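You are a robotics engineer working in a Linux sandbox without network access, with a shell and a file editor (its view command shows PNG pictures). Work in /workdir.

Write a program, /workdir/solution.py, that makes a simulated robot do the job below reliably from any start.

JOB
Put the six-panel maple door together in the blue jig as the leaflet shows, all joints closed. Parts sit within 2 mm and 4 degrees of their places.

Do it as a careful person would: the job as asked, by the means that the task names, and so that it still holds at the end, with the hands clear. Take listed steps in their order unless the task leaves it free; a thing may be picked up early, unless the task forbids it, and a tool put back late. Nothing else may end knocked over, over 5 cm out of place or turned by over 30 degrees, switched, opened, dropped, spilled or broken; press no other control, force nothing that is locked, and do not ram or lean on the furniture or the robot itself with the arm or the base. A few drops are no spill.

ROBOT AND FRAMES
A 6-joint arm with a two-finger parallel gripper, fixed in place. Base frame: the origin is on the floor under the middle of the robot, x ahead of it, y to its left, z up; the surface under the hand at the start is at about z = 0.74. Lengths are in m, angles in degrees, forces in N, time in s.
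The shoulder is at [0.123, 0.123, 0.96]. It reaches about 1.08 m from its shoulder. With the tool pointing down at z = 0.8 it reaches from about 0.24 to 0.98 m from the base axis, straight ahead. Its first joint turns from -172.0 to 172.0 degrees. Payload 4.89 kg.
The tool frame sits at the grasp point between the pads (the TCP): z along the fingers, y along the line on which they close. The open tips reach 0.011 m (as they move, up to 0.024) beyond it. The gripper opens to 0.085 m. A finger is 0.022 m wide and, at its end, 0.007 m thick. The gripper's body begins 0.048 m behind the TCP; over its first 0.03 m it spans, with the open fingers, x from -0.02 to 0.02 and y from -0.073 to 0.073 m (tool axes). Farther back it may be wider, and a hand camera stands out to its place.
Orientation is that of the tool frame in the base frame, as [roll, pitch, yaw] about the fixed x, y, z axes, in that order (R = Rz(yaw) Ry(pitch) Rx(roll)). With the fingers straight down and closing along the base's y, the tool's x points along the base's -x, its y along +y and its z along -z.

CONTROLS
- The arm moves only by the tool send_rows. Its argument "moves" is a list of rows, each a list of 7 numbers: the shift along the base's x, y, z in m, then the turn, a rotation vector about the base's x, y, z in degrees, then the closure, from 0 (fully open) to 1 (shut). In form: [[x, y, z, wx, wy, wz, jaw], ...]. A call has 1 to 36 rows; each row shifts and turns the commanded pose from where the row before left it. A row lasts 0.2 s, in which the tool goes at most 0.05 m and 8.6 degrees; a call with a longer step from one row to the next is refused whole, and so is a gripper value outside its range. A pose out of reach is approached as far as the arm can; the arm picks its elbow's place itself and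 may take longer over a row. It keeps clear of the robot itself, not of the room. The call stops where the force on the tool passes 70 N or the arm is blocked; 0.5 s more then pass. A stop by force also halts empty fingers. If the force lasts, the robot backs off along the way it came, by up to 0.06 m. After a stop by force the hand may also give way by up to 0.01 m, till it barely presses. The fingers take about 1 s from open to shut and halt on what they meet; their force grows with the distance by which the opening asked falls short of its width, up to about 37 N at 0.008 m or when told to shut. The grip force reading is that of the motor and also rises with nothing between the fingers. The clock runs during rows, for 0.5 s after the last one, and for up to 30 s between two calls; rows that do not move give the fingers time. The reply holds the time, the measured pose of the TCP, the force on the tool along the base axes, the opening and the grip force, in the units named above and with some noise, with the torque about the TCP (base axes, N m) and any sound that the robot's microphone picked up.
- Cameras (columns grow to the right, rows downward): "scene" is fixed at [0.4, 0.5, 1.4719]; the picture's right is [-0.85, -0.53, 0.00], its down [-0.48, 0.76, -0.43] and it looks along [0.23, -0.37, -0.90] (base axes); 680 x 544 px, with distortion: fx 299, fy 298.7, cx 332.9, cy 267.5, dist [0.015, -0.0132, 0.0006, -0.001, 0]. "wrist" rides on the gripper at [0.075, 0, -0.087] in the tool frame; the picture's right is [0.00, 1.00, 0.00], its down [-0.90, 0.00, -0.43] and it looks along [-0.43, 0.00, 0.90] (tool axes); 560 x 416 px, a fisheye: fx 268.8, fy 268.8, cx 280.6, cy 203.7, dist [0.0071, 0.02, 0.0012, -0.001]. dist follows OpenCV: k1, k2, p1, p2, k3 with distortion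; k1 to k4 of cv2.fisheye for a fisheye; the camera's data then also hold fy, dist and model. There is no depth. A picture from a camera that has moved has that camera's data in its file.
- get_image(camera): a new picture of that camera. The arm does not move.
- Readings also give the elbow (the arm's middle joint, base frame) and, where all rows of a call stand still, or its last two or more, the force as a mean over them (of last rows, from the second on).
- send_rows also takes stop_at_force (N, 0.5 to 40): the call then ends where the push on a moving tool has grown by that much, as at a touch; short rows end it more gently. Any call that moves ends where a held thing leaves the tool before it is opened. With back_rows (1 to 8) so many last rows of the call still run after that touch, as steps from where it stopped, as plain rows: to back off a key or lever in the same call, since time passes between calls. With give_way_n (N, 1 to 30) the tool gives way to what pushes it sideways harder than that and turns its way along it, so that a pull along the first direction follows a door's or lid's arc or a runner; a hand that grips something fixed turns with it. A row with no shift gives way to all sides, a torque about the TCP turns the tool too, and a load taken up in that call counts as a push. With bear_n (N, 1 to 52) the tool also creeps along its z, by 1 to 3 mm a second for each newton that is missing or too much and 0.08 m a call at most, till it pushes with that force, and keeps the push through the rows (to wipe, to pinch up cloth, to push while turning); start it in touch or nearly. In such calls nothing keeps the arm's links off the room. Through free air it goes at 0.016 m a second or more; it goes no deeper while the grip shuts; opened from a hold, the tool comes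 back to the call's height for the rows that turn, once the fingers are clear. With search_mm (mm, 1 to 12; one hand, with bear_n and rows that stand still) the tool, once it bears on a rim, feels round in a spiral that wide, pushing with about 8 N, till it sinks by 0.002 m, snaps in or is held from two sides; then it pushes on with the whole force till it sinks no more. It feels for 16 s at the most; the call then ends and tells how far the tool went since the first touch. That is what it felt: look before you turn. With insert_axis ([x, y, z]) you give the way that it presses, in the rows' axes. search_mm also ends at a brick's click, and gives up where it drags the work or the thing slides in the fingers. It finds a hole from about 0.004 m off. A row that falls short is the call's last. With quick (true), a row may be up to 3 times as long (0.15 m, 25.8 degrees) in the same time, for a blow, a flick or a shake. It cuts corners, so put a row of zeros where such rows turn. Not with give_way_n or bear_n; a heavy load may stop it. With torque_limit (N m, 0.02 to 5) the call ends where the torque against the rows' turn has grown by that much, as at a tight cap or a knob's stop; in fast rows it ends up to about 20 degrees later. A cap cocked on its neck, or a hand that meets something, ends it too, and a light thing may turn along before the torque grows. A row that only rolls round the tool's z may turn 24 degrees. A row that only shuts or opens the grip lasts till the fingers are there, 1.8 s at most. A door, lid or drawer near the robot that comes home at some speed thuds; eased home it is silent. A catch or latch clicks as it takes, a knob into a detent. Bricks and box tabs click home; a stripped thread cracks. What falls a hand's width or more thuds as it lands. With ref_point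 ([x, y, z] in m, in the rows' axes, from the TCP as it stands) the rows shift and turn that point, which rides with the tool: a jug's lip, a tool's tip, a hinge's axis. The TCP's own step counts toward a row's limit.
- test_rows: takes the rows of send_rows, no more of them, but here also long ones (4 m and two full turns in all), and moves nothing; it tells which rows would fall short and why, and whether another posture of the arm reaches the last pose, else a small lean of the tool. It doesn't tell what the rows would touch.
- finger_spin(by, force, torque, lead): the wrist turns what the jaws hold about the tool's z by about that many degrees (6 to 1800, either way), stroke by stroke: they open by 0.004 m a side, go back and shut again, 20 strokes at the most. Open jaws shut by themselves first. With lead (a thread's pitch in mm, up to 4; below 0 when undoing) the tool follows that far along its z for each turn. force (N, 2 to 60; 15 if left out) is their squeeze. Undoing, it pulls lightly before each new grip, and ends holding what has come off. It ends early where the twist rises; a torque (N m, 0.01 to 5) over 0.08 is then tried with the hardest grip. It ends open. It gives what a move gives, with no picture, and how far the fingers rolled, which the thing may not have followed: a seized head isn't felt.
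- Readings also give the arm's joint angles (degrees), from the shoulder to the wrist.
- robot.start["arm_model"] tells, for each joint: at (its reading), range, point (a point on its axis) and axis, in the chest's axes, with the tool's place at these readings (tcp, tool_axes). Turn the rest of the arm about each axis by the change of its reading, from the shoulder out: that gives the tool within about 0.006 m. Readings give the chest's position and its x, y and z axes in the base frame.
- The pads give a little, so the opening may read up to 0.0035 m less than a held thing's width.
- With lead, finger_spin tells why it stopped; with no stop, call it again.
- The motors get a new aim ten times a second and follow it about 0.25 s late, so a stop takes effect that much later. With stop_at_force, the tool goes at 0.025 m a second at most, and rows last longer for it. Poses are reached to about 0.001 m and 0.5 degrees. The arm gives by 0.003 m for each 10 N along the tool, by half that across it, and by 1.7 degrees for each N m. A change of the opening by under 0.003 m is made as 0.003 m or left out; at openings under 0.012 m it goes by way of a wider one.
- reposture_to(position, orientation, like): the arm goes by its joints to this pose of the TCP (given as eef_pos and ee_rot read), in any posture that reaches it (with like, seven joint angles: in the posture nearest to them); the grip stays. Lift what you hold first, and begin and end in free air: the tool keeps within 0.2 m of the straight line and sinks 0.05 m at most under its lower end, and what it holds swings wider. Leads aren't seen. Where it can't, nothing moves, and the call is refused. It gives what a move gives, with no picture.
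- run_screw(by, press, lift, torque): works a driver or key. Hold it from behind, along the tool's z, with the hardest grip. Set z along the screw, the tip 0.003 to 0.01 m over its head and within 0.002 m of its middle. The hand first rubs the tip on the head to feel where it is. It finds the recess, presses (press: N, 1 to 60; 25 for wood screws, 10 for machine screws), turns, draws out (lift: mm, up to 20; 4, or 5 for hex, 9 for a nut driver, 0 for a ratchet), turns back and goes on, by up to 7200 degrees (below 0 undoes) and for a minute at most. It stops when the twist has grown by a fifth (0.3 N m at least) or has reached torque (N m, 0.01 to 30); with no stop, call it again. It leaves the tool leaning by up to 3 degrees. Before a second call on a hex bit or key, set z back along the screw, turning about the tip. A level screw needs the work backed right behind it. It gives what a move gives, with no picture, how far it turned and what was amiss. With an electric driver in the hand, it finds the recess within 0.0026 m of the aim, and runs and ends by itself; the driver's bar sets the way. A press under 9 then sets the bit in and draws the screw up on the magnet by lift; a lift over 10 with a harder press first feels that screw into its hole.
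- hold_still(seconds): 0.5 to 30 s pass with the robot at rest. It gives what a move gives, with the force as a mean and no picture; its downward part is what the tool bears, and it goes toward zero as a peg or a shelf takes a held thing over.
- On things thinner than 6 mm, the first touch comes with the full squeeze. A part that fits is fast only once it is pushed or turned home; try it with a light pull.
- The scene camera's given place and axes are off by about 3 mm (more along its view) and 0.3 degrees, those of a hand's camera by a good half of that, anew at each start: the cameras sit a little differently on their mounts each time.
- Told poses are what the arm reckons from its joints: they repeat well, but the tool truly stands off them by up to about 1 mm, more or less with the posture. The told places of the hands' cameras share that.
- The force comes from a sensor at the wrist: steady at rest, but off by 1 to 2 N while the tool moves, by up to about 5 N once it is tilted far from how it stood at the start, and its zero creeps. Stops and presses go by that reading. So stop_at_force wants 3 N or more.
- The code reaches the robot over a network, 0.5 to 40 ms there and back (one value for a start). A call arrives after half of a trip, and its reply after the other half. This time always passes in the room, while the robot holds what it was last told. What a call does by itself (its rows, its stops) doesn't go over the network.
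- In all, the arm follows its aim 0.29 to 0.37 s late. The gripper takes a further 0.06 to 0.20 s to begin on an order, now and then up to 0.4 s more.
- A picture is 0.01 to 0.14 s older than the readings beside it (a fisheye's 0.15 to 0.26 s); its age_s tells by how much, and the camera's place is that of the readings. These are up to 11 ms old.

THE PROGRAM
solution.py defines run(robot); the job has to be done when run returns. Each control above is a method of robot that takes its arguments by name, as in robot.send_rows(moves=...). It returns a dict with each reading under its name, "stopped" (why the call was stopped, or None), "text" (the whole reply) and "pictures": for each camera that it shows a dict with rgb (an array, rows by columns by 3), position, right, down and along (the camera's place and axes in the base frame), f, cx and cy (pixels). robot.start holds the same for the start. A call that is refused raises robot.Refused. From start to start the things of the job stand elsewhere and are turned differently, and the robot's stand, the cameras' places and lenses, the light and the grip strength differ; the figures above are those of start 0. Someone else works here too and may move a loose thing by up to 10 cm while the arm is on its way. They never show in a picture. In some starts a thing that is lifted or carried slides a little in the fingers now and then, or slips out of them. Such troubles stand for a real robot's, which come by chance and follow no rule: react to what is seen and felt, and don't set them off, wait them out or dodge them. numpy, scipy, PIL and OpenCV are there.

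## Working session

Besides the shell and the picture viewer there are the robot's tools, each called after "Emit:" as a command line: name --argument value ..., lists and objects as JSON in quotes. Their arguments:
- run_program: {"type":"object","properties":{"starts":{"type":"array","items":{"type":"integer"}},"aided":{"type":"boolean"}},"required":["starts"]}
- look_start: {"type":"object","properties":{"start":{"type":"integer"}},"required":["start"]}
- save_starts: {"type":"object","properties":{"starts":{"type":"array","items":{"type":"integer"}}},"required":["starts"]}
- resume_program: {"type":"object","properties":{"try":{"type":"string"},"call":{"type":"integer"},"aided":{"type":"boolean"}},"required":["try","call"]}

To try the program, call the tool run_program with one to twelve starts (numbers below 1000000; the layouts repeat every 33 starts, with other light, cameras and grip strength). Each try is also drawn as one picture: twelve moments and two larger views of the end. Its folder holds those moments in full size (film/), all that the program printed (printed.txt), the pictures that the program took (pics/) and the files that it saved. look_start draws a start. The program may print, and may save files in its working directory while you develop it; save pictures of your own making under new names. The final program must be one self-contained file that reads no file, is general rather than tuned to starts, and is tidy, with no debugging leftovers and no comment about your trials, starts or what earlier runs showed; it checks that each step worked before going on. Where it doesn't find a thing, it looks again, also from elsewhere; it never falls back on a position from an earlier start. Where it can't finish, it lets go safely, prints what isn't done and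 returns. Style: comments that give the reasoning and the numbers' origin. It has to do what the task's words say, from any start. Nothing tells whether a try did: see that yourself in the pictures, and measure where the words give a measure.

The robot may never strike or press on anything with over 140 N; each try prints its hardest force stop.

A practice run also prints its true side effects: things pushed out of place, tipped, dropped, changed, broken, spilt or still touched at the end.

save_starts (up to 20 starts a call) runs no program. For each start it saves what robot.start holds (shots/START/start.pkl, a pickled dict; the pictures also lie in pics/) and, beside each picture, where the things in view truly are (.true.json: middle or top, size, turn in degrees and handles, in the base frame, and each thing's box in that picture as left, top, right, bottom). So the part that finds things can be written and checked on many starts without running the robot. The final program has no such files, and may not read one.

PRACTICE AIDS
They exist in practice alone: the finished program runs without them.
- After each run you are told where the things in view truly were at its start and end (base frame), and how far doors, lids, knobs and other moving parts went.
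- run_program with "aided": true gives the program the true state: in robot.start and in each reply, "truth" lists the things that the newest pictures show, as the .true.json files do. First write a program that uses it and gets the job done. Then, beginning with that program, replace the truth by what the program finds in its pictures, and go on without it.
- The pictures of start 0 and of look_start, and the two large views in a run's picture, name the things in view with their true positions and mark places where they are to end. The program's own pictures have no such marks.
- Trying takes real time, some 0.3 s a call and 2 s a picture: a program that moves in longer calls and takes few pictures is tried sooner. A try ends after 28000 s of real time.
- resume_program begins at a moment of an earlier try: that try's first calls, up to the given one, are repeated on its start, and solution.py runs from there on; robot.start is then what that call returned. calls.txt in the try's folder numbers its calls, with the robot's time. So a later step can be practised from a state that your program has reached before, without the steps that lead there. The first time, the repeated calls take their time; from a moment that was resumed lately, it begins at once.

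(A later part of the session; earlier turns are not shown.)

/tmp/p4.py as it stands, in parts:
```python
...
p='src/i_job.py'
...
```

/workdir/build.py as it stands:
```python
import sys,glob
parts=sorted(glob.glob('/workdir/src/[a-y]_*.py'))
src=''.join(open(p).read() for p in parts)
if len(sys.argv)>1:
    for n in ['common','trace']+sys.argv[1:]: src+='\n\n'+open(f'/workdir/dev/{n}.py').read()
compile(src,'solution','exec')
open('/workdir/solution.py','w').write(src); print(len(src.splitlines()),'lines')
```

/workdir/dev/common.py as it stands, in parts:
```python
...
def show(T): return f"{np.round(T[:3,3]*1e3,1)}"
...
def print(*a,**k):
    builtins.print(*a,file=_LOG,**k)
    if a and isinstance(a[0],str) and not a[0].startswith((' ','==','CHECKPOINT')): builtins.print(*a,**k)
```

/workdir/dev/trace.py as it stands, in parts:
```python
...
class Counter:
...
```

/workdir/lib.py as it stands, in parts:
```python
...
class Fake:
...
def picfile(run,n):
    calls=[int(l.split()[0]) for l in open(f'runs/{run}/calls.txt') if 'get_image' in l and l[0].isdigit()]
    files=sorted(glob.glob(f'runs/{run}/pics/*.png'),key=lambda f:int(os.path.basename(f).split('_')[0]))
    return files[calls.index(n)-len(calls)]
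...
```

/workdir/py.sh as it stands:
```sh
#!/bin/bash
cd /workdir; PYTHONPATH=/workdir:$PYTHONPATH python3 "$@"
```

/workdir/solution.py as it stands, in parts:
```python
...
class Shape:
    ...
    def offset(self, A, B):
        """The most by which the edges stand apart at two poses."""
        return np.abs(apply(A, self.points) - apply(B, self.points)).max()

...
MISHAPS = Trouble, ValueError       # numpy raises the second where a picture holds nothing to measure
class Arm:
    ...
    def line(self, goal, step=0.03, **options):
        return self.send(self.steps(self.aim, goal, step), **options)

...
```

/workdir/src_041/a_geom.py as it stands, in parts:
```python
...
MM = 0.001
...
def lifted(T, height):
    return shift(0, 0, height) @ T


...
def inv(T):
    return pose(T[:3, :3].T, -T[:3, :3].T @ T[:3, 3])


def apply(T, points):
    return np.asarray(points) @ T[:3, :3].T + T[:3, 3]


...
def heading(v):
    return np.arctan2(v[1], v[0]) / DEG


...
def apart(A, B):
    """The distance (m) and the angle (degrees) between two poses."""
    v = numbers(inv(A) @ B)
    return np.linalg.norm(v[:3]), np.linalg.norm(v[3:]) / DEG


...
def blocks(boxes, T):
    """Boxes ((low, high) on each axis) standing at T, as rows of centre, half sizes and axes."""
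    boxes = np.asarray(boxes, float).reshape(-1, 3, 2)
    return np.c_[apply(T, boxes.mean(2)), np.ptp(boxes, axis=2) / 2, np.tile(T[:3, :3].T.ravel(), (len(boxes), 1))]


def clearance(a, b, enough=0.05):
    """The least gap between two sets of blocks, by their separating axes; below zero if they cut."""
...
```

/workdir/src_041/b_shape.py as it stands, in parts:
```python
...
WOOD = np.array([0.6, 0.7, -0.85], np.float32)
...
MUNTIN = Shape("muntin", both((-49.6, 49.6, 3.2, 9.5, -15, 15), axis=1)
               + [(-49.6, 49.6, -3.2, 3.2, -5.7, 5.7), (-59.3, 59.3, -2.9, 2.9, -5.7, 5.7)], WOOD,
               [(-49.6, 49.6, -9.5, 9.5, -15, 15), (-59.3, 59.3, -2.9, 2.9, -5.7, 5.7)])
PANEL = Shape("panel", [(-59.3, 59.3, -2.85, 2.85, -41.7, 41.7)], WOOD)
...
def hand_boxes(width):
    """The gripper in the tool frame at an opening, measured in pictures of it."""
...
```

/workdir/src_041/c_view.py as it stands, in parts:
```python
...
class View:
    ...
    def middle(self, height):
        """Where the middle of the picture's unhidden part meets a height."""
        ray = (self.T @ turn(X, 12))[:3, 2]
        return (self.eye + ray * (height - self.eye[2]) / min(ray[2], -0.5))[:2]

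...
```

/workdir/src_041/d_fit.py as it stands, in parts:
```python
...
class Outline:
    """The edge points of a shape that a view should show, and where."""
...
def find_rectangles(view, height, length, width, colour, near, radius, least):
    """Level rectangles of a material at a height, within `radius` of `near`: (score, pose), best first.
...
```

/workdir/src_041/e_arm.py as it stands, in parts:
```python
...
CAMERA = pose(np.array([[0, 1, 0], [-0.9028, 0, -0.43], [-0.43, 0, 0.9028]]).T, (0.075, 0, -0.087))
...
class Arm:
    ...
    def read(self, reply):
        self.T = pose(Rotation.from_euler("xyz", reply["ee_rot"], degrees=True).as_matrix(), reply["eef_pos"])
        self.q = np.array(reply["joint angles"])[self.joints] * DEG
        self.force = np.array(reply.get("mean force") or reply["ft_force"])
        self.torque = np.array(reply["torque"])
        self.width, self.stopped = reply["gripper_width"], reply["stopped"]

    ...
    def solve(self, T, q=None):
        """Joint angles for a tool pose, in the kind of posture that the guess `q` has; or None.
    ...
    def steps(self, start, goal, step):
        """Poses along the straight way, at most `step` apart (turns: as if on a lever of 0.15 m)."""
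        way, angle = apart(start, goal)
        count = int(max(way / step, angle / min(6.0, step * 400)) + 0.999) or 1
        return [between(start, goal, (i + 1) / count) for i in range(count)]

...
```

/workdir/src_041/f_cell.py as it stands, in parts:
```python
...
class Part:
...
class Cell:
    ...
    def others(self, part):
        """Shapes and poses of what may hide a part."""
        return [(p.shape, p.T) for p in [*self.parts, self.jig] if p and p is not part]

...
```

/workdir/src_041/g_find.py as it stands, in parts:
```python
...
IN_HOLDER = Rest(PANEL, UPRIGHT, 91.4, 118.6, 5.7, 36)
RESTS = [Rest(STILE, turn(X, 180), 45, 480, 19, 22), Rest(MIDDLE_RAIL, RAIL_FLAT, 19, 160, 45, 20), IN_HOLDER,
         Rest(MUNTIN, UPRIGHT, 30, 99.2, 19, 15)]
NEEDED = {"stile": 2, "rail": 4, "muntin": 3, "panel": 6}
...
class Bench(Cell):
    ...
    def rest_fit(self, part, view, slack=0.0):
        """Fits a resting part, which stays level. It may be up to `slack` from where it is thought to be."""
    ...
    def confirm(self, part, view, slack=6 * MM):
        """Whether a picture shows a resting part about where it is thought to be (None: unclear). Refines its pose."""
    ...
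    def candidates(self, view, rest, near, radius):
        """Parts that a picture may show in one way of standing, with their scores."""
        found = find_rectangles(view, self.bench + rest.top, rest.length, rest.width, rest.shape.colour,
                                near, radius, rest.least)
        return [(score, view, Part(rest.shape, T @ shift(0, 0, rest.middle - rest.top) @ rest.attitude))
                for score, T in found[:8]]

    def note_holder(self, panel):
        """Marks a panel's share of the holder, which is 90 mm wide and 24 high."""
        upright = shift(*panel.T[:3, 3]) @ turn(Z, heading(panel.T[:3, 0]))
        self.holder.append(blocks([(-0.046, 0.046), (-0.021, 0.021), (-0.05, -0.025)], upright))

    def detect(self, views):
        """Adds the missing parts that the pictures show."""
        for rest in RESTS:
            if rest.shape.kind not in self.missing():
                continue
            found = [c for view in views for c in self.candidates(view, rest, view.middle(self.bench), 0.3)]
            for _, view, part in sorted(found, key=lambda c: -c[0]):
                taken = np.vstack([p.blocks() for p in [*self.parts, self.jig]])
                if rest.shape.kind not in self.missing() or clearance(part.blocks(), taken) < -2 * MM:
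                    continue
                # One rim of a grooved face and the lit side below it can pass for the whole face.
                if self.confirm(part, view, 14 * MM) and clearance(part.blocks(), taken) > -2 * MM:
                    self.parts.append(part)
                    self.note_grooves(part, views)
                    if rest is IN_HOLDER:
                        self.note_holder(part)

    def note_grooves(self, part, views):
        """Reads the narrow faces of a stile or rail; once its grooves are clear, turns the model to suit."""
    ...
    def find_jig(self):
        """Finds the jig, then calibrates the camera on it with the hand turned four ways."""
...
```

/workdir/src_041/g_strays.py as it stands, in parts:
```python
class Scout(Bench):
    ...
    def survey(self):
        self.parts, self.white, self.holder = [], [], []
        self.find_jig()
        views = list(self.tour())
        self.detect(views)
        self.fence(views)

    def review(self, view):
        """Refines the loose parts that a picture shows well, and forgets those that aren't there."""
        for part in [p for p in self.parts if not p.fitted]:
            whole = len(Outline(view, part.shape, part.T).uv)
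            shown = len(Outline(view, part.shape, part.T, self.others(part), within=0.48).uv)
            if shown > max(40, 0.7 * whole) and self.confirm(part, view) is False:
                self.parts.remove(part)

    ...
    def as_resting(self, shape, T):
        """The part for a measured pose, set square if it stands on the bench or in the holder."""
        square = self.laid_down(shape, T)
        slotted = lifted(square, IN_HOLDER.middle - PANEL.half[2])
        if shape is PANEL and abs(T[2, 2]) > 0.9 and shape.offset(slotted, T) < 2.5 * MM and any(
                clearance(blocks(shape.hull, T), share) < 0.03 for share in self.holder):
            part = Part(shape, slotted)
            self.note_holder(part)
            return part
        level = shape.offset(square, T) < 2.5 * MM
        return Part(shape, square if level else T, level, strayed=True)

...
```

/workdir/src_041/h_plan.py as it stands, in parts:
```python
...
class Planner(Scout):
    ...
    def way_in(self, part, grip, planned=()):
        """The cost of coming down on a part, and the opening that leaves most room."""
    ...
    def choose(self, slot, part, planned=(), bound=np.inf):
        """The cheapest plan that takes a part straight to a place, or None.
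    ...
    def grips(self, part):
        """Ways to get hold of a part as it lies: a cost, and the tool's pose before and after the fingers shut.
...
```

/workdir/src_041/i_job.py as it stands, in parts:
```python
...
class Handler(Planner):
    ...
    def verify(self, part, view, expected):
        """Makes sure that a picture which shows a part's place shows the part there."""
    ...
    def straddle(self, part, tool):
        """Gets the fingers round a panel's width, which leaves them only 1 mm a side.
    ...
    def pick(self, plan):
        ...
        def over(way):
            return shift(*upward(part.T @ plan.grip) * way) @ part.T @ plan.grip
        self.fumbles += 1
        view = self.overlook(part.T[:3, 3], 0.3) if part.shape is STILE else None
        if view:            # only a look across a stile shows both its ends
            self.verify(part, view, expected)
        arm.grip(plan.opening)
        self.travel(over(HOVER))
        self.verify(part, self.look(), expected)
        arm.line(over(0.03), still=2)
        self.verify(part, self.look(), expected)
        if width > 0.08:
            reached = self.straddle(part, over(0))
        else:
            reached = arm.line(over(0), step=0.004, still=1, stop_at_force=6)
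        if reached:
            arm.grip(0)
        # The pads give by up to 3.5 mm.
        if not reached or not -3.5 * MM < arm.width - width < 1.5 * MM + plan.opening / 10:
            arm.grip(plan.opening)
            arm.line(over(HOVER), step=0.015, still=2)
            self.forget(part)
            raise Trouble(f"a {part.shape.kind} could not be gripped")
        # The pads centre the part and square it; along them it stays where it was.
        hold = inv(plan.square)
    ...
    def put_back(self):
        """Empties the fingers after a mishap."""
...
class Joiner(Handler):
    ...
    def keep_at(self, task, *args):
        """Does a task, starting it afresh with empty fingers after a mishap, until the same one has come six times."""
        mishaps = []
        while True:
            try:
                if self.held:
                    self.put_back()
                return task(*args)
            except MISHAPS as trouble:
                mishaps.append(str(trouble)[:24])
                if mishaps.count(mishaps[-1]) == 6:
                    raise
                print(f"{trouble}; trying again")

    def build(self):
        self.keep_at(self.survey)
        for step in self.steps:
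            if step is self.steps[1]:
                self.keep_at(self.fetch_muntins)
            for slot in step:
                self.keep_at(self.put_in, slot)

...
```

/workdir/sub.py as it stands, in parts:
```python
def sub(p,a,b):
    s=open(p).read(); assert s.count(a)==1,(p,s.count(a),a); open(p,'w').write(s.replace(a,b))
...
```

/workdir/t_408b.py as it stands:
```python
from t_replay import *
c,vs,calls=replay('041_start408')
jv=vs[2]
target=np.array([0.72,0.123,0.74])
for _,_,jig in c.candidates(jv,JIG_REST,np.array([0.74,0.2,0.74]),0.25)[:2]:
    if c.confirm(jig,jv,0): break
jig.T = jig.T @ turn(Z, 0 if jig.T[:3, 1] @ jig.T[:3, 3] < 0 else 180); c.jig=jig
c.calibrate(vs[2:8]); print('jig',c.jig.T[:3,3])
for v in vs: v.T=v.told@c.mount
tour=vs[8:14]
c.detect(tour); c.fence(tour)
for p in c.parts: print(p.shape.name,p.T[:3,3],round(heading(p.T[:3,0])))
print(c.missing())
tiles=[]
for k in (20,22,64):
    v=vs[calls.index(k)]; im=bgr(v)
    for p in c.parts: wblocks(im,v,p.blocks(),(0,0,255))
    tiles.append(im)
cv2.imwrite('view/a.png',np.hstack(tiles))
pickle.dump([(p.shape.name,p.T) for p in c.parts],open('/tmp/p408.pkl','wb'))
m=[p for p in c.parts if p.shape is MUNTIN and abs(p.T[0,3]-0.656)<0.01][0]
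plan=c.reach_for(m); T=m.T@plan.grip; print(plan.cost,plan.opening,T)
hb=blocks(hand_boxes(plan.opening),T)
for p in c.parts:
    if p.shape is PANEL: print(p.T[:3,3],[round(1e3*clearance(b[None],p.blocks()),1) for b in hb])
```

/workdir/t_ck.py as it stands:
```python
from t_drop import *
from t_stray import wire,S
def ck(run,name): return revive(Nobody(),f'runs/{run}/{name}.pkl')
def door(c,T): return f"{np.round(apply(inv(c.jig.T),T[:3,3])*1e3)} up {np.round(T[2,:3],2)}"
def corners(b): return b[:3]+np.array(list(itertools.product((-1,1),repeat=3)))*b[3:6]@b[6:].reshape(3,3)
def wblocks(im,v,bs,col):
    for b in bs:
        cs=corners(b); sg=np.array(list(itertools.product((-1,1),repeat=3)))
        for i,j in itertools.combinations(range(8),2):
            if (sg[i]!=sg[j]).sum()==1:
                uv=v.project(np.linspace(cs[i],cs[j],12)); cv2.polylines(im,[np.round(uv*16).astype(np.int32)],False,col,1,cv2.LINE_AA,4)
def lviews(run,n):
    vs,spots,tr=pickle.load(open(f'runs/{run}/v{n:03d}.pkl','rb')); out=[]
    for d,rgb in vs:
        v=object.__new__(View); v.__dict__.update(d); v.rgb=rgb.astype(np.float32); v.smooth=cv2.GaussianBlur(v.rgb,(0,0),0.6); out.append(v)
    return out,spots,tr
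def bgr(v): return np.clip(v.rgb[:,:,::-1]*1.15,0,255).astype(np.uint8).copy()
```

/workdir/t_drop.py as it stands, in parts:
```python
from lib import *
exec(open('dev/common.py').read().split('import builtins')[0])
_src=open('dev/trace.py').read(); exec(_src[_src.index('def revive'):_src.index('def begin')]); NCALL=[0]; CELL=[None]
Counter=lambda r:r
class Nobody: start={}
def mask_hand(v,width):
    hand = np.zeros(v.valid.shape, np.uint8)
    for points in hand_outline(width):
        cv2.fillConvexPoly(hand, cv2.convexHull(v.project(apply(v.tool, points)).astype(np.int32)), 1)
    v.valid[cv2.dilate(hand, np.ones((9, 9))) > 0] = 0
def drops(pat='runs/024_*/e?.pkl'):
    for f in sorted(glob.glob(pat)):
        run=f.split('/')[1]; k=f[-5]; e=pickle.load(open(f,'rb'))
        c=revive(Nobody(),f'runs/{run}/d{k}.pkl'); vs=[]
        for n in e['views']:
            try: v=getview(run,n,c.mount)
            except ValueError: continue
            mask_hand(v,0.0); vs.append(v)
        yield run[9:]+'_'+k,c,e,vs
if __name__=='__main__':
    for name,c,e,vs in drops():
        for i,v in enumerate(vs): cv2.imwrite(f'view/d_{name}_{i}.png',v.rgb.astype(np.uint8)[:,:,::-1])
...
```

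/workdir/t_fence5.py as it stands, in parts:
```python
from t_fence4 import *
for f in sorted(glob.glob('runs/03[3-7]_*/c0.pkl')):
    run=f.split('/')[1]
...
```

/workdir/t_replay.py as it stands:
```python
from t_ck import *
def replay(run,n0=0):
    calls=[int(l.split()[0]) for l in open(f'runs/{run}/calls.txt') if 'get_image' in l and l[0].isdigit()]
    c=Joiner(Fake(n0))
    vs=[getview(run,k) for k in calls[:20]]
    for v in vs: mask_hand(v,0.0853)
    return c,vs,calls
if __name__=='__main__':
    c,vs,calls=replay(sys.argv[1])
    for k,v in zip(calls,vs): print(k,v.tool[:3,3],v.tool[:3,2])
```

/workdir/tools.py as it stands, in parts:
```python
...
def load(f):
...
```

View /workdir/view/a.png

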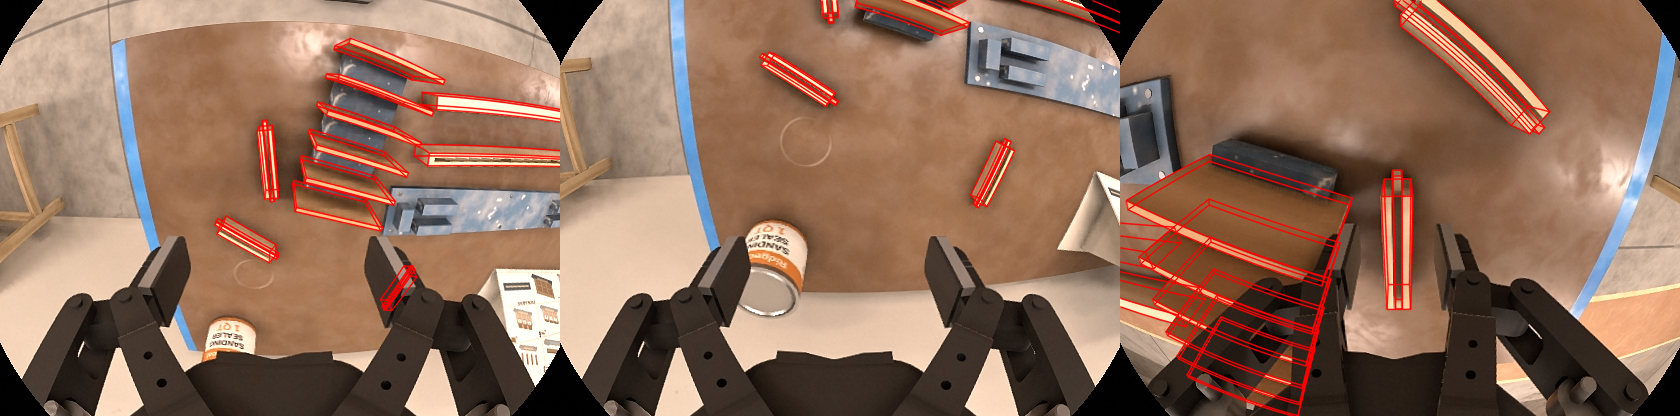

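```bash
cd /workdir && cat >> t_408b.py <<'EOF'
print('---')
v=vs[calls.index(64)]; T0=v.tool; print(T0)
last=[p for p in c.parts if p.shape is PANEL and p.T[0,3]>0.69][0]
for down in (0,0.01,0.02,0.03,0.04,0.05,0.06):
    for w in (0.024,0.037):
        hb=blocks(hand_boxes(w),lifted(T0,-down)); print(down,w,[float(round(1e3*clearance(b[None],last.blocks()),1)) for b in hb])
for cost,grip,sq in sorted(c.grips(m),key=lambda o:o[0]):
    T=m.T@grip
    if abs(T[0,3]-T0[0,3])<0.004 and T[2,2]<-0.99: print(round(cost,2),T[:3,3],T[:3,0],c.way_in(m,grip))
slot=c.steps[3][1]
pl=c.choose(slot,m); print(pl and (pl.cost,pl.opening,m.T@pl.grip))
EOF
./py.sh t_408b.py | sed -n '/---/,$p'
```

```text
---
[[ 1.    0.07  0.    0.7 ]
 [ 0.07 -1.   -0.   -0.26]
 [ 0.    0.   -1.    0.83]
 [ 0.    0.    0.    1.  ]]
0 0.024 [44.2, 12.7, 44.2, 6.2, 44.2, 11.9, 45.5, 50.0, 50.0, 50.0, 50.0]
0 0.037 [50.0, 6.2, 50.0, -0.3, 44.2, 13.0, 45.5, 50.0, 50.0, 50.0, 50.0]
0.01 0.024 [44.2, 12.7, 44.2, 6.2, 44.2, 1.9, 35.5, 50.0, 50.0, 50.0, 50.0]
0.01 0.037 [50.0, 6.2, 50.0, -0.3, 44.2, 3.0, 35.5, 50.0, 50.0, 50.0, 50.0]
0.02 0.024 [44.2, 12.7, 44.1, 6.1, 44.1, -8.1, 25.5, 50.0, 50.0, 50.0, 50.0]
0.02 0.037 [50.0, 6.2, 50.0, -0.4, 44.1, -7.0, 25.5, 50.0, 50.0, 50.0, 50.0]
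0.03 0.024 [44.2, 12.7, 44.1, 6.1, 44.1, -9.9, 15.5, 50.0, 50.0, 50.0, 50.0]
0.03 0.037 [50.0, 6.2, 50.0, -0.4, 44.1, -16.4, 15.5, 50.0, 50.0, 50.0, 50.0]
0.04 0.024 [44.2, 12.7, 44.1, 6.1, 44.1, -9.9, 5.5, 50.0, 38.9, 50.0, 50.0]
0.04 0.037 [50.0, 6.2, 50.0, -0.4, 44.1, -16.4, 5.5, 50.0, 38.9, 50.0, 50.0]
0.05 0.024 [44.2, 12.7, 44.1, 6.1, 44.1, -9.9, -4.5, 50.0, 28.9, 50.0, 50.0]
0.05 0.037 [50.0, 6.2, 50.0, -0.4, 44.1, -16.4, -4.5, 50.0, 28.9, 50.0, 50.0]
0.06 0.024 [44.2, 12.7, 44.1, 6.1, 44.1, -9.9, -14.5, 42.6, 27.0, 50.0, 50.0]
0.06 0.037 [50.0, 6.2, 50.0, -0.4, 44.1, -16.4, -14.5, 42.6, 27.0, 50.0, 50.0]
1.2 [ 0.7  -0.26  0.77] [ 1.    0.08 -0.  ] (inf, None)
1.2 [ 0.7  -0.26  0.77] [-1.   -0.08  0.  ] (inf, None)
2.04 [ 0.7  -0.26  0.78] [ 1.    0.08 -0.  ] (inf, None)
2.04 [ 0.7  -0.26  0.78] [-1.   -0.08  0.  ] (inf, None)
(np.float64(4.295097764226225), np.float64(0.029000000000000026), array([[-0.86, -0.08,  0.5 ,  0.62],
       [-0.07,  1.  ,  0.04, -0.27],
       [-0.5 ,  0.  , -0.87,  0.77],
       [ 0.  ,  0.  ,  0.  ,  1.  ]]))
```

```bash
cd /workdir && cat > t_408c.py <<'EOF'
exec(open('t_408b.py').read().split('c.detect(tour)')[0])
c.detect(tour); allp=list(c.parts)
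c.parts=[p for p in allp if p.shape is not PANEL and p.shape is not MUNTIN]
found=[cc for view in tour for cc in c.candidates(view,IN_HOLDER,view.middle(c.bench),0.3)]
for s,view,part in sorted(found,key=lambda c:-c[0]):
    taken=np.vstack([p.blocks() for p in [*c.parts,c.jig]]); T0=part.T.copy()
    if clearance(part.blocks(),taken)<-2*MM: print(round(s),tour.index(view),T0[:3,3],'taken'); continue
    f=c.rest_fit(part,view); f2=c.rest_fit(part,view,0.014)
    ok=c.confirm(part,view,14*MM)
    print(round(s),tour.index(view),T0[:3,3],round(heading(T0[:3,0])),'->',ok,np.round(part.T[:3,3],3),f'sup {f.support:.2f} {f.count} {f.score:.2f} | {f2.support:.2f} {f2.count} {f2.score:.2f}', round(clearance(part.blocks(),taken)*1e3))
    if ok and clearance(part.blocks(),taken)>-2*MM: c.parts.append(part)
EOF
./py.sh t_408c.py; cat tools.py | head -30
```

```text
jig [0.74 0.2  0.74]
93 0 [ 0.59 -0.14  0.79] 76 -> True [ 0.59 -0.14  0.79] sup 1.00 62 0.90 | 1.00 62 0.91 46
89 0 [ 0.63 -0.15  0.79] 76 -> True [ 0.63 -0.15  0.79] sup 1.00 62 0.93 | 1.00 62 0.93 34
80 0 [ 0.67 -0.16  0.79] 76 -> True [ 0.67 -0.16  0.79] sup 1.00 62 0.94 | 1.00 62 0.92 34
75 0 [ 0.51 -0.12  0.79] 76 -> True [ 0.51 -0.12  0.79] sup 1.00 62 0.84 | 1.00 62 0.83 26
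69 0 [ 0.55 -0.13  0.79] 76 -> True [ 0.55 -0.13  0.79] sup 1.00 62 0.91 | 1.00 62 0.91 33
66 0 [ 0.7  -0.18  0.79] 76 -> True [ 0.7  -0.17  0.79] sup 1.00 62 0.91 | 1.00 62 0.91 34
45 5 [0.9  0.38 0.79] 83 -> None [0.9  0.38 0.79] sup 0.40 27 0.53 | 0.40 27 0.53 50
37 3 [0.87 0.3  0.79] 83 -> True [0.87 0.3  0.79] sup 0.78 47 0.66 | 0.78 47 0.66 50
import json,cv2,numpy as np
def load(f):
    d=json.load(open(f[:-4]+'.json')); d['rgb']=cv2.imread(f)[:,:,::-1].copy(); return d
def proj(d,P):
    R=np.stack([d['right'],d['down'],d['along']],1); u,_,v=np.linalg.svd(R); R=u@v
    c=(np.asarray(P)-d['position'])@R
    if d['model']=='fisheye':
        r=np.hypot(c[...,0],c[...,1]); t=np.arctan2(r,c[...,2]); k=d['dist']
        td=t*(1+k[0]*t**2+k[1]*t**4+k[2]*t**6+k[3]*t**8); s=td/np.maximum(r,1e-9)
        return np.stack([d['cx']+d['f']*s*c[...,0],d['cy']+d['fy']*s*c[...,1]],-1)
    x,y=c[...,0]/c[...,2],c[...,1]/c[...,2]; r2=x*x+y*y;k=d['dist']; q=1+k[0]*r2+k[1]*r2**2+k[4]*r2**3
    return np.stack([d['cx']+d['f']*(x*q+2*k[2]*x*y+k[3]*(r2+2*x*x)),d['cy']+d['fy']*(y*q+k[2]*(r2+2*y*y)+2*k[3]*x*y)],-1)
def ortho(d,c,yaw,L,W,res=0.0001,grid=0.01):
    a=np.radians(yaw); e1=np.array([np.cos(a),np.sin(a),0]); e2=np.array([np.sin(a),-np.cos(a),0])
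    u=np.arange(-L/2,L/2,res); v=np.arange(-W/2,W/2,res)
    P=np.array(c)+u[None,:,None]*e1+v[:,None,None]*e2
    m=proj(d,P).astype(np.float32)
    im=cv2.remap(d['rgb'],m[...,0],m[...,1],cv2.INTER_CUBIC)[:,:,::-1].copy()
    if grid:
        for g in np.arange(-np.floor(L/2/grid),L/2/grid):
            x=int(round((g*grid+L/2)/res)); cv2.line(im,(x,0),(x,12),(0,255,0),1); cv2.putText(im,'%d'%round(g*grid*1000),(x+2,22),0,0.4,(0,255,0))
        for g in np.arange(-np.floor(W/2/grid),W/2/grid):
            y=int(round((g*grid+W/2)/res)); cv2.line(im,(0,y),(12,y),(0,255,0),1); cv2.putText(im,'%d'%round(g*grid*1000),(14,y+4),0,0.4,(0,255,0))
    return im
```

```bash
cd /workdir && cat > t_exact.py <<'EOF'
"""Replays a run's survey offline on its own pictures."""
from t_ck import *
def exact(run,n0=0,verbose=True):
    calls=[int(l.split()[0]) for l in open(f'runs/{run}/calls.txt') if 'get_image' in l and l[0].isdigit()]
    it=iter(calls); f=Fake(n0)
    class R:
        start=f.start
        def get_image(s,camera):
            k=next(it); R.k=k
            return {'pictures':{'wrist':load(picfile(run,k))}}
    c=Joiner(R())
    def travel(goal):
        c.arm.T=c.arm.aim=goal; c.arm.q=c.arm.solve(goal); c.goal=goal
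    c.travel=travel
    look=c.look; c.seen=[]
    def lk():
        v=look(); c.seen.append(v)
        if verbose: print(R.k,np.round(apart(v.tool,c.goal),3),end='; ')
        return v
    c.look=lk
    return c
if __name__=='__main__':
    c=exact(sys.argv[1],int(sys.argv[2])); c.survey(); print()
    for p in c.parts: print(p.shape.name,np.round(p.T[:3,3]*1e3),round(heading(p.T[:3,0])))
EOF
./py.sh t_exact.py 041_start408 12
```

```text
2 [0.   0.21]; 4 [0.   0.21]; 6 [0.   0.36]; 8 [0.   0.18]; 10 [0.   0.29]; 12 [0.   0.05]; 15 [0.   0.12]; 18 [0.   0.17]; 20 [0.   0.27]; 22 [0.   0.28]; 24 [0.   0.27]; 27 [0.   0.28]; 30 [0.   0.39]; 33 [0.   0.23]; 
stile [536. 197. 762.] 94
stile [620. 198. 762.] 94
middle rail [614. 613. 749.] 174
middle rail [709. 601. 749.] 168
middle rail [815. 637. 749.] 168
middle rail [536. 601. 749.] -177
panel [ 588. -144.  789.] 76
panel [ 627. -154.  789.] 75
panel [ 665. -164.  789.] 75
panel [ 511. -123.  789.] 75
panel [ 549. -133.  789.] 75
panel [870. 299. 789.] 81
muntin [ 788. -304.  755.] 55
muntin [ 656. -267.  755.] 4
muntin [917. -11. 755.] 164
```

```bash
cd /workdir && cat > t_408d.py <<'EOF'
from t_exact import *
c=exact('041_start408',12,False); c.survey(); tour=c.seen[-6:]; allp=list(c.parts)
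c.parts=[p for p in allp if p.shape is not PANEL and p.shape is not MUNTIN]
found=[cc for view in tour for cc in c.candidates(view,IN_HOLDER,view.middle(c.bench),0.3)]
for s,view,part in sorted(found,key=lambda c:-c[0]):
    taken=np.vstack([p.blocks() for p in [*c.parts,c.jig]]); T0=part.T.copy()
    if clearance(part.blocks(),taken)<-2*MM: print(round(s),tour.index(view),T0[:3,3],'taken'); continue
    f=c.rest_fit(part,view); f2=c.rest_fit(part,view,0.014)
    ok=c.confirm(part,view,14*MM)
    print(round(s),tour.index(view),np.round(T0[:3,3]*1e3),round(heading(T0[:3,0])),'->',ok,np.round(part.T[:3,3]*1e3),f'sup {f.support:.2f} {f.count} {f.score:.2f} | {f2.support:.2f} {f2.count} {f2.score:.2f}', round(clearance(part.blocks(),taken)*1e3))
    if ok and clearance(part.blocks(),taken)>-2*MM: c.parts.append(part)
v=tour[0]; print(v.middle(c.bench),c.bench)
for least in (36,25,15):
    print(least,[(round(s),np.round(T[:2,3]*1e3).tolist()) for s,T in find_rectangles(v,c.bench+IN_HOLDER.top,IN_HOLDER.length,IN_HOLDER.width,WOOD,v.middle(c.bench),0.3,least)])
ims=[]
for i in (0,1,3):
    im=bgr(tour[i])
    for p in allp: wblocks(im,tour[i],p.blocks(),(0,0,255))
    ims.append(im)
cv2.imwrite('view/a.png',np.hstack(ims))
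EOF
./py.sh t_408d.py
```

```text
93 0 [ 588. -145.  789.] 76 -> True [ 588. -144.  789.] sup 1.00 62 0.90 | 1.00 62 0.90 46
89 0 [ 626. -155.  789.] 76 -> True [ 627. -154.  789.] sup 1.00 62 0.93 | 1.00 62 0.93 34
80 0 [ 665. -162.  789.] 76 -> True [ 665. -164.  789.] sup 1.00 62 0.92 | 1.00 62 0.94 34
75 0 [ 510. -125.  789.] 76 -> True [ 511. -123.  789.] sup 1.00 62 0.84 | 1.00 62 0.83 26
69 0 [ 547. -134.  789.] 76 -> True [ 549. -133.  789.] sup 1.00 62 0.91 | 1.00 62 0.91 33
45 5 [899. 377. 789.] 83 -> None [899. 377. 789.] sup 0.41 28 0.52 | 0.41 28 0.52 50
37 3 [870. 300. 789.] 83 -> True [870. 299. 789.] sup 0.78 47 0.66 | 0.78 47 0.66 50
[ 0.64 -0.25] 0.7397265631683067
36 [(93, [588.0, -145.0]), (89, [626.0, -155.0]), (80, [665.0, -162.0]), (75, [510.0, -125.0]), (69, [547.0, -134.0])]
25 [(93, [588.0, -145.0]), (89, [626.0, -155.0]), (80, [665.0, -162.0]), (75, [510.0, -125.0]), (69, [547.0, -134.0]), (29, [623.0, -17.0]), (29, [672.0, -135.0]), (28, [635.0, -121.0]), (26, [597.0, -109.0]), (26, [620.0, 27.0])]
15 [(93, [588.0, -145.0]), (89, [626.0, -155.0]), (80, [665.0, -162.0]), (75, [510.0, -125.0]), (69, [547.0, -134.0]), (29, [623.0, -17.0]), (29, [672.0, -135.0]), (28, [635.0, -121.0]), (26, [597.0, -109.0]), (26, [620.0, 27.0]), (24, [606.0, -49.0]), (24, [619.0, 47.0]), (21, [608.0, -66.0]), (21, [621.0, 7.0]), (20, [535.0, -47.0]), (20, [650.0, -269.0]), (20, [627.0, -106.0]), (20, [630.0, -62.0]), (18, [539.0, -180.0]), (16, [499.0, -180.0]), (16, [615.0, -193.0]), (16, [558.0, -104.0]), (15, [502.0, -161.0]), (15, [518.0, -93.0]), (15, [609.0, -217.0]), (15, [643.0, -103.0])]
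```

View /workdir/view/a.png

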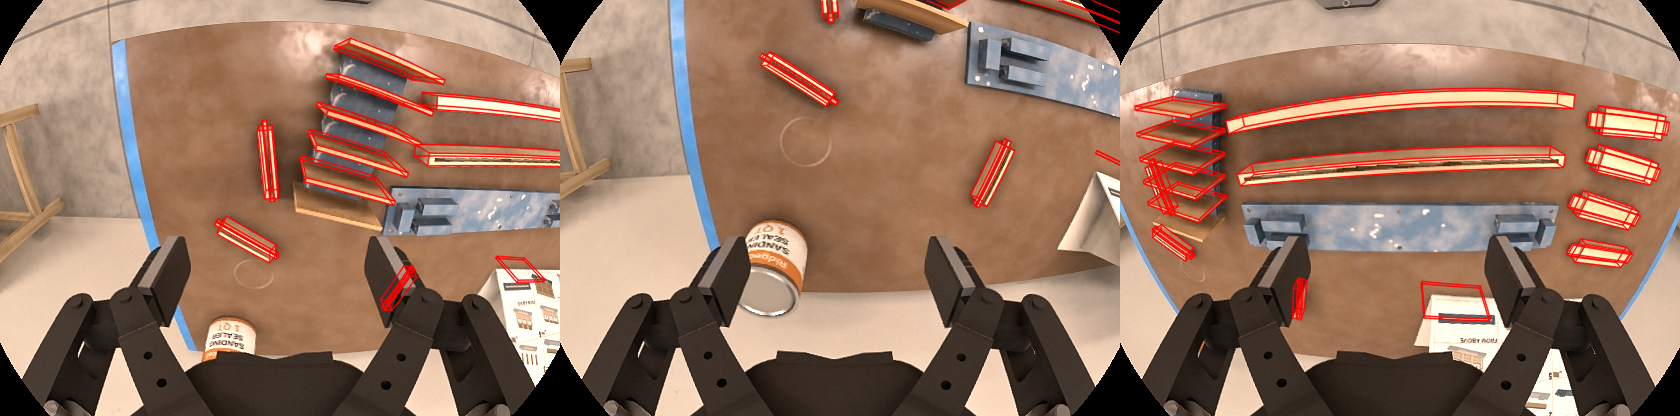

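```bash
cd /workdir && cat > t_cross.py <<'EOF'
from t_exact import *
import copy
def truths(n):
    out=[]
    for f in glob.glob(f'shots/{n%33}/pics/*.true.json'):
        d=json.load(open(f)); out+=d if isinstance(d,list) else d.get('things',[])
    return out
def one(run):
    n=int(run.split('start')[1])
    c=exact(run,n%33 if n%33!=32 else 0,False)
    c.find_jig(); tour=list(c.tour())
    if max(apart(v.tool,v.told@inv(CAMERA))[0] for v in tour)>0.01: return
    rows=[]
    for rest in RESTS:
        found=[cc for view in tour for cc in c.candidates(view,rest,view.middle(c.bench),0.3)]
        k=0
        for s,view,part in sorted(found,key=lambda c:-c[0]):
            taken=np.vstack([p.blocks() for p in [*c.parts,c.jig]])
            if clearance(part.blocks(),taken)<-2*MM: continue
            if not(c.confirm(part,view,14*MM) and clearance(part.blocks(),taken)>-2*MM): continue
            f=c.rest_fit(part,view); k+=1
            res=[]
            for o in tour:
                if o is view: continue
                whole=len(Outline(o,part.shape,part.T).uv); shown=len(Outline(o,part.shape,part.T,c.others(part),within=0.48).uv)
                far=len(Outline(o,part.shape,part.T,c.others(part),within=0.62).uv)
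                if far>max(40,0.7*whole):
                    g=c.rest_fit(part,o); res.append((shown>max(40,0.7*whole),round(g.support,2),round(g.score,2),c.confirm(Part(part.shape,part.T),o)))
            extra=k>NEEDED[rest.shape.kind]
            rows.append((run,rest.shape.kind,k,extra,round(s),round(f.support,2),round(f.score,2),np.round(apply(inv(c.jig.T),part.T[:3,3])[:2]*1e3).tolist(),res))
            if not extra and f.score>0.7: c.parts.append(part)
            elif not extra: c.parts.append(part)
    return rows
if __name__=='__main__':
    out=[]
    for run in sorted(os.path.basename(r) for r in glob.glob(sys.argv[1])):
        try: out+=one(run) or []
        except Exception as e: print(run,'ERR',repr(e))
    pickle.dump(out,open(sys.argv[2],'wb'))
EOF
(time ./py.sh t_cross.py 'runs/040_*' /tmp/x40.pkl) 2>&1 | tail -5 & (time ./py.sh t_cross.py 'runs/041_*' /tmp/x41.pkl) 2>&1 | tail -5; wait
cat > /tmp/xs.py <<'EOF'
import pickle,sys,collections
rows=sum((pickle.load(open(f,'rb')) for f in sys.argv[1:]),[])
cnt=collections.Counter((r[0],r[1]) for r in rows if not r[3])
print({k:v for k,v in cnt.items() if v!={"stile": 2, "rail": 4, "muntin": 3, "panel": 6}[k[1]]})
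for r in rows:
    if r[3] or r[6]<0.7 or any(x[3] is False for x in r[8]): print(str(r).replace('np.float64','').replace('True','T').replace('False','F'))
print(len(rows),sum(not r[8] for r in rows))
EOF
python3 /tmp/xs.py /tmp/x40.pkl /tmp/x41.pkl
```

```text
real	1m13.440s
user	1m10.869s
sys	0m1.544s

real	1m13.569s
user	1m10.687s
sys	0m2.213s
{('040_start57', 'panel'): 5, ('040_start96', 'muntin'): 2, ('041_start409', 'panel'): 5}
('040_start307', 'panel', 7, T, 38, (0.76), (0.53), [342.0, -85.0], [(T, (0.74), (0.47), T)])
('040_start57', 'rail', 2, F, 43, (0.69), (0.63), [348.0, -119.0], [(F, (0.81), (0.72), T), (T, (0.7), (0.73), T)])
('040_start58', 'panel', 7, T, 40, (0.79), (0.66), [275.0, -111.0], [(F, (0.0), (0.0), F)])
('040_start63', 'panel', 6, F, 37, (0.91), (0.62), [-359.0, 176.0], [(F, (1.0), (0.89), T)])
('040_start96', 'panel', 7, T, 37, (0.62), (0.57), [-158.0, -89.0], [(T, (0.0), (0.0), F)])
('041_start404', 'panel', 7, T, 37, (0.71), (0.54), [-568.0, 173.0], [])
('041_start406', 'panel', 7, T, 37, (0.69), (0.64), [334.0, -85.0], [(T, (0.57), (0.47), None)])
('041_start408', 'panel', 6, F, 37, (0.78), (0.66), [99.0, -130.0], [(T, (0.0), (0.0), F)])
('041_start412', 'panel', 7, T, 41, (0.72), (0.55), [-559.0, 132.0], [])
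('041_start413', 'panel', 7, T, 37, (0.72), (0.57), [-560.0, 166.0], [])
('041_start414', 'panel', 7, T, 38, (0.74), (0.69), [-590.0, -29.0], [])
365 36
```

```bash
cd /workdir && cat > t_cross2.py <<'EOF'
from t_fence4 import *
def one(run):
    c,vs=survey(run); tour=vs[-6:]; c.parts=[]; c.holder=[]; rows=[]
    for rest in RESTS:
        found=[cc for view in tour for cc in c.candidates(view,rest,view.middle(c.bench),0.3)]
        k=0
        for s,view,part in sorted(found,key=lambda c:-c[0]):
            taken=np.vstack([p.blocks() for p in [*c.parts,c.jig]])
            if clearance(part.blocks(),taken)<-2*MM: continue
            if not(c.confirm(part,view,14*MM) and clearance(part.blocks(),taken)>-2*MM): continue
            f=c.rest_fit(part,view); k+=1
            extra=k>NEEDED[rest.shape.kind]
            near=min([clearance(part.blocks(),h,0.2) for h in c.holder],default=0.2)
            rows.append((run,rest.shape.kind,k,extra,round(s),round(f.support,2),round(f.score,2),np.round(apply(inv(c.jig.T),part.T[:3,3])[:2]*1e3).tolist(),round(near*1e3)))
            if not extra:
                c.parts.append(part)
                if rest is IN_HOLDER: c.note_holder(part)
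    return rows
out=[]
runs=[f.split('/')[1] for f in sorted(glob.glob('runs/03[3-7]_*/c0.pkl')+glob.glob('runs/040_*/c0.pkl'))]
for run in runs[int(sys.argv[1])::2]:
    try: out+=one(run)
    except Exception as e: print(run,'ERR',repr(e))
pickle.dump(out,open(f'/tmp/y{sys.argv[1]}.pkl','wb'))
EOF
./py.sh t_cross2.py 0 & ./py.sh t_cross2.py 1; wait
cat > /tmp/ys.py <<'EOF'
import pickle,sys,collections,numpy as np
rows=sum((pickle.load(open(f,'rb')) for f in ('/tmp/y0.pkl','/tmp/y1.pkl')),[])
cnt=collections.Counter((r[0],r[1]) for r in rows if not r[3])
print({k:v for k,v in cnt.items() if v!={"stile": 2, "rail": 4, "muntin": 3, "panel": 6}[k[1]]})
for r in sorted(rows,key=lambda r:(r[1],r[3],r[6])):
    if r[3] or r[6]<0.72: print(str(r).replace('np.float64','').replace('True','T').replace('False','F'))
for k in ('stile','rail','panel','muntin'): print(k,np.percentile([r[6] for r in rows if r[1]==k and not r[3]],[1,5,25,50]))
print(np.percentile([r[6] for r in rows if r[1]=='panel' and r[2]==1],[0,5,25,50]))
EOF
python3 /tmp/ys.py
```

```text
{('034_start171', 'panel'): 5, ('035_start204', 'panel'): 5, ('036_start237', 'panel'): 5, ('037_start269', 'stile'): 1, ('034_start170', 'stile'): 1, ('034_start172', 'panel'): 5, ('034_start183', 'rail'): 3, ('035_start203', 'stile'): 1, ('035_start205', 'panel'): 5, ('036_start238', 'panel'): 5, ('037_start270', 'panel'): 5, ('040_start57', 'panel'): 5, ('040_start96', 'muntin'): 2}
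('033_start136', 'muntin', 4, T, 17, (0.4), (0.32), [-347.0, 58.0], -14)
('040_start63', 'panel', 6, F, 37, (0.9), (0.62), [-359.0, 176.0], 16)
('034_start168', 'panel', 6, F, 53, (0.95), (0.68), [-330.0, 143.0], 16)
('033_start135', 'panel', 6, F, 47, (0.93), (0.69), [-330.0, 142.0], 16)
('037_start267', 'panel', 6, F, 44, (0.9), (0.69), [-330.0, 143.0], 16)
('035_start201', 'panel', 6, F, 50, (0.97), (0.7), [-330.0, 143.0], 16)
('033_start137', 'panel', 3, F, 74, (1.0), (0.71), [-355.0, 25.0], 96)
('037_start267', 'panel', 7, T, 38, (0.41), (0.46), [268.0, -100.0], 200)
('034_start175', 'panel', 7, T, 43, (0.66), (0.5), [342.0, -85.0], 200)
('035_start200', 'panel', 7, T, 39, (0.78), (0.51), [265.0, -118.0], 200)
('035_start208', 'panel', 7, T, 40, (0.64), (0.52), [339.0, -84.0], 200)
('035_start209', 'panel', 7, T, 37, (0.74), (0.52), [186.0, -86.0], 200)
('040_start307', 'panel', 7, T, 38, (0.74), (0.52), [342.0, -85.0], 200)
('033_start142', 'panel', 7, T, 37, (0.78), (0.54), [343.0, -84.0], 200)
('034_start181', 'panel', 7, T, 43, (0.67), (0.54), [-558.0, 132.0], 92)
('035_start212', 'panel', 8, T, 36, (0.62), (0.56), [153.0, -197.0], 200)
('040_start96', 'panel', 7, T, 37, (0.62), (0.57), [-158.0, -89.0], 169)
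('036_start245', 'panel', 7, T, 39, (0.66), (0.59), [-578.0, 79.0], 85)
('036_start241', 'panel', 8, T, 40, (0.84), (0.6), [339.0, -84.0], 200)
('033_start146', 'panel', 7, T, 39, (0.67), (0.6), [218.0, -182.0], 200)
('037_start278', 'panel', 7, T, 38, (0.71), (0.61), [-579.0, 79.0], 86)
('034_start169', 'panel', 7, T, 38, (0.62), (0.62), [204.0, -86.0], 200)
('035_start212', 'panel', 7, T, 39, (0.66), (0.62), [217.0, -183.0], 200)
('035_start208', 'panel', 8, T, 36, (0.69), (0.65), [334.0, -83.0], 200)
('040_start58', 'panel', 7, T, 40, (0.79), (0.66), [275.0, -111.0], 200)
('036_start241', 'panel', 7, T, 42, (0.81), (0.69), [334.0, -85.0], 200)
('035_start210', 'panel', 7, T, 37, (0.78), (0.74), [177.0, -160.0], 200)
('033_start134', 'rail', 4, F, 32, (0.7), (0.59), [435.0, -57.0], 200)
('040_start57', 'rail', 2, F, 43, (0.69), (0.63), [348.0, -119.0], 200)
('035_start200', 'rail', 4, F, 36, (0.71), (0.64), [435.0, -57.0], 200)
('036_start233', 'rail', 4, F, 37, (0.73), (0.65), [435.0, -57.0], 200)
('034_start170', 'rail', 3, F, 39, (0.71), (0.65), [441.0, -59.0], 200)
('037_start266', 'rail', 4, F, 41, (0.72), (0.66), [435.0, -57.0], 200)
('035_start203', 'rail', 4, F, 37, (0.72), (0.67), [440.0, -60.0], 200)
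('036_start236', 'rail', 2, F, 46, (0.72), (0.68), [440.0, -60.0], 200)
('034_start167', 'rail', 2, F, 42, (0.74), (0.69), [435.0, -57.0], 200)
('034_start172', 'rail', 3, F, 38, (0.75), (0.69), [453.0, -51.0], 200)
('037_start269', 'rail', 3, F, 28, (0.74), (0.7), [419.0, 28.0], 200)
('033_start133', 'rail', 3, F, 42, (0.72), (0.7), [442.0, 114.0], 200)
('033_start137', 'rail', 4, F, 43, (0.72), (0.7), [440.0, -59.0], 200)
('036_start235', 'rail', 2, F, 38, (0.71), (0.71), [417.0, 50.0], 200)
('035_start205', 'rail', 3, F, 40, (0.77), (0.71), [453.0, -51.0], 200)
('036_start238', 'rail', 3, F, 38, (0.82), (0.71), [453.0, -50.0], 200)
stile [0.844 0.89  0.95  0.97 ]
rail [0.6486 0.71   0.78   0.84  ]
panel [0.7023 0.8    0.87   0.91  ]
muntin [0.77 0.81 0.87 0.9 ]
[0.83   0.83   0.8575 0.9   ]
```

```bash
cd /workdir && python3 - <<'EOF'
from sub import *
sub('src/g_find.py','''    def detect(self, views):
        """Adds the missing parts that the pictures show."""
''','''    def by_holder(self, panel):
        """Whether a panel is in a known slot of the holder or in the next one."""
        return any(clearance(panel.blocks(), share) < 0.03 for share in self.holder)

    def detect(self, views):
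        """Adds the missing parts that the pictures show."""
''')
sub('src/g_find.py','''            for _, view, part in sorted(found, key=lambda c: -c[0]):
''','''            for _, view, part in sorted(found, key=lambda c: -c[0]) * (1 + (rest is IN_HOLDER)):
''')
sub('src/g_find.py','''                if self.confirm(part, view, 14 * MM) and clearance(part.blocks(), taken) > -2 * MM:
                    self.parts.append(part)
                    self.note_grooves(part, views)
                    if rest is IN_HOLDER:
                        self.note_holder(part)
''','''                if not self.confirm(part, view, 14 * MM) or clearance(part.blocks(), taken) < -2 * MM:
                    continue
                if rest is IN_HOLDER:
                    # A line on the leaflet can pass for a panel's edge. So a faint match counts only in the
                    # holder, and gets a second turn when more of that is known.
                    if not self.by_holder(part) and self.rest_fit(part, view).score < 0.8:
                        continue
                    self.note_holder(part)
                self.parts.append(part)
                self.note_grooves(part, views)
''')
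sub('src/g_strays.py','''        slotted = lifted(square, IN_HOLDER.middle - PANEL.half[2])
        if shape is PANEL and abs(T[2, 2]) > 0.9 and shape.offset(slotted, T) < 2.5 * MM and any(
                clearance(blocks(shape.hull, T), share) < 0.03 for share in self.holder):
            part = Part(shape, slotted)
            self.note_holder(part)
            return part
''','''        slotted = Part(shape, lifted(square, IN_HOLDER.middle - PANEL.half[2]))
        if shape is PANEL and abs(T[2, 2]) > 0.9 and shape.offset(slotted.T, T) < 2.5 * MM and self.by_holder(slotted):
            self.note_holder(slotted)
            return slotted
''')
sub('src/i_job.py','''        arm.line(over(0.03), still=2)
        self.verify(part, self.look(), expected)
        if width > 0.08:
            reached = self.straddle(part, over(0))
        else:
            reached = arm.line(over(0), step=0.004, still=1, stop_at_force=6)
        if reached:
''','''        reached = arm.line(over(0.03), step=0.005, still=2, stop_at_force=6)
        if reached:
            self.verify(part, self.look(), expected)
            reached = (self.straddle(part, over(0)) if width > 0.08
                       else arm.line(over(0), step=0.004, still=1, stop_at_force=6))
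        if reached:
''')
sub('src/i_job.py','''        mishaps = []
        while True:
            try:
                if self.held:
                    self.put_back()
                return task(*args)
''','''        mishaps, self.fumbles = [], 0
        while True:
            try:
                if self.held:
                    self.put_back()
                if self.parts and mishaps and mishaps.count(mishaps[-1]) == 3:      # what is known may be wrong
                    for view in self.tour(0.05):
                        self.review(view)
                return task(*args)
''')
sub('src/i_job.py','''                self.keep_at(self.fetch_muntins)
''','''                with contextlib.suppress(*MISHAPS):     # there may yet be a way to them later
                    self.keep_at(self.fetch_muntins)
''')
EOF
python3 build.py; python3 /tmp/unused.py; awk 'length>120' solution.py; ./py.sh t_exact.py 041_start408 12 | tail -12; cat dev/e5.py; grep -n "keep_at\|fetch_muntins" dev/*.py | head
```

```text
2276 lines
middle rail [614. 613. 749.] 174
middle rail [709. 601. 749.] 168
middle rail [815. 637. 749.] 168
middle rail [536. 601. 749.] -177
panel [ 588. -144.  789.] 76
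panel [ 627. -154.  789.] 75
panel [ 665. -164.  789.] 75
panel [ 511. -123.  789.] 75
panel [ 549. -133.  789.] 75
muntin [ 788. -304.  755.] 55
muntin [ 656. -267.  755.] 4
muntin [917. -11. 755.] 164
logged(Joiner,'regrip',lambda c,p:'')
logged(Scout,'search_door',lambda c:np.round(apply(inv(c.jig.T),c.lost.T[:3,3])*1e3))
def go_on(c):
    for i,slot in enumerate(s for step in c.steps for s in step):
        if slot.part: continue
        checkpoint(c,f'c{i}'); print('==',i,slot.name); STEP[0]=i
        if i==1: c.keep_at(c.fetch_muntins)
        c.keep_at(c.put_in,slot)
    c.stand_down()
    print('DONE')
STEP=[0]
def guarded(f):
    try: f()
    except Exception as e:
        import traceback; traceback.print_exc(file=_LOG); print('FAILED',repr(e),'at call',NCALL[0])
        if isinstance(e,Trouble): CELL[0].stand_down()
def run(robot):
    def f():
        c=begin(robot); c.survey(); print('   missing',c.missing(),'mount',diff(np.eye(4),c.mount),show(c.jig.T))
        go_on(c)
    guarded(f)
dev/e5.py:7:        if i==1: c.keep_at(c.fetch_muntins)
dev/e5.py:8:        c.keep_at(c.put_in,slot)
dev/e7.py:35:        c.keep_at(c.put_in,slots[0]); c.keep_at(c.fetch_muntins)
dev/e7.py:37:            for s in slots[1:5]: c.keep_at(c.put_in,s)
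dev/e7.py:39:            for s in slots[5:8]: c.keep_at(c.put_in,s)
```

```bash
cd /workdir && python3 build.py e5
```

```text
2482 lines
```

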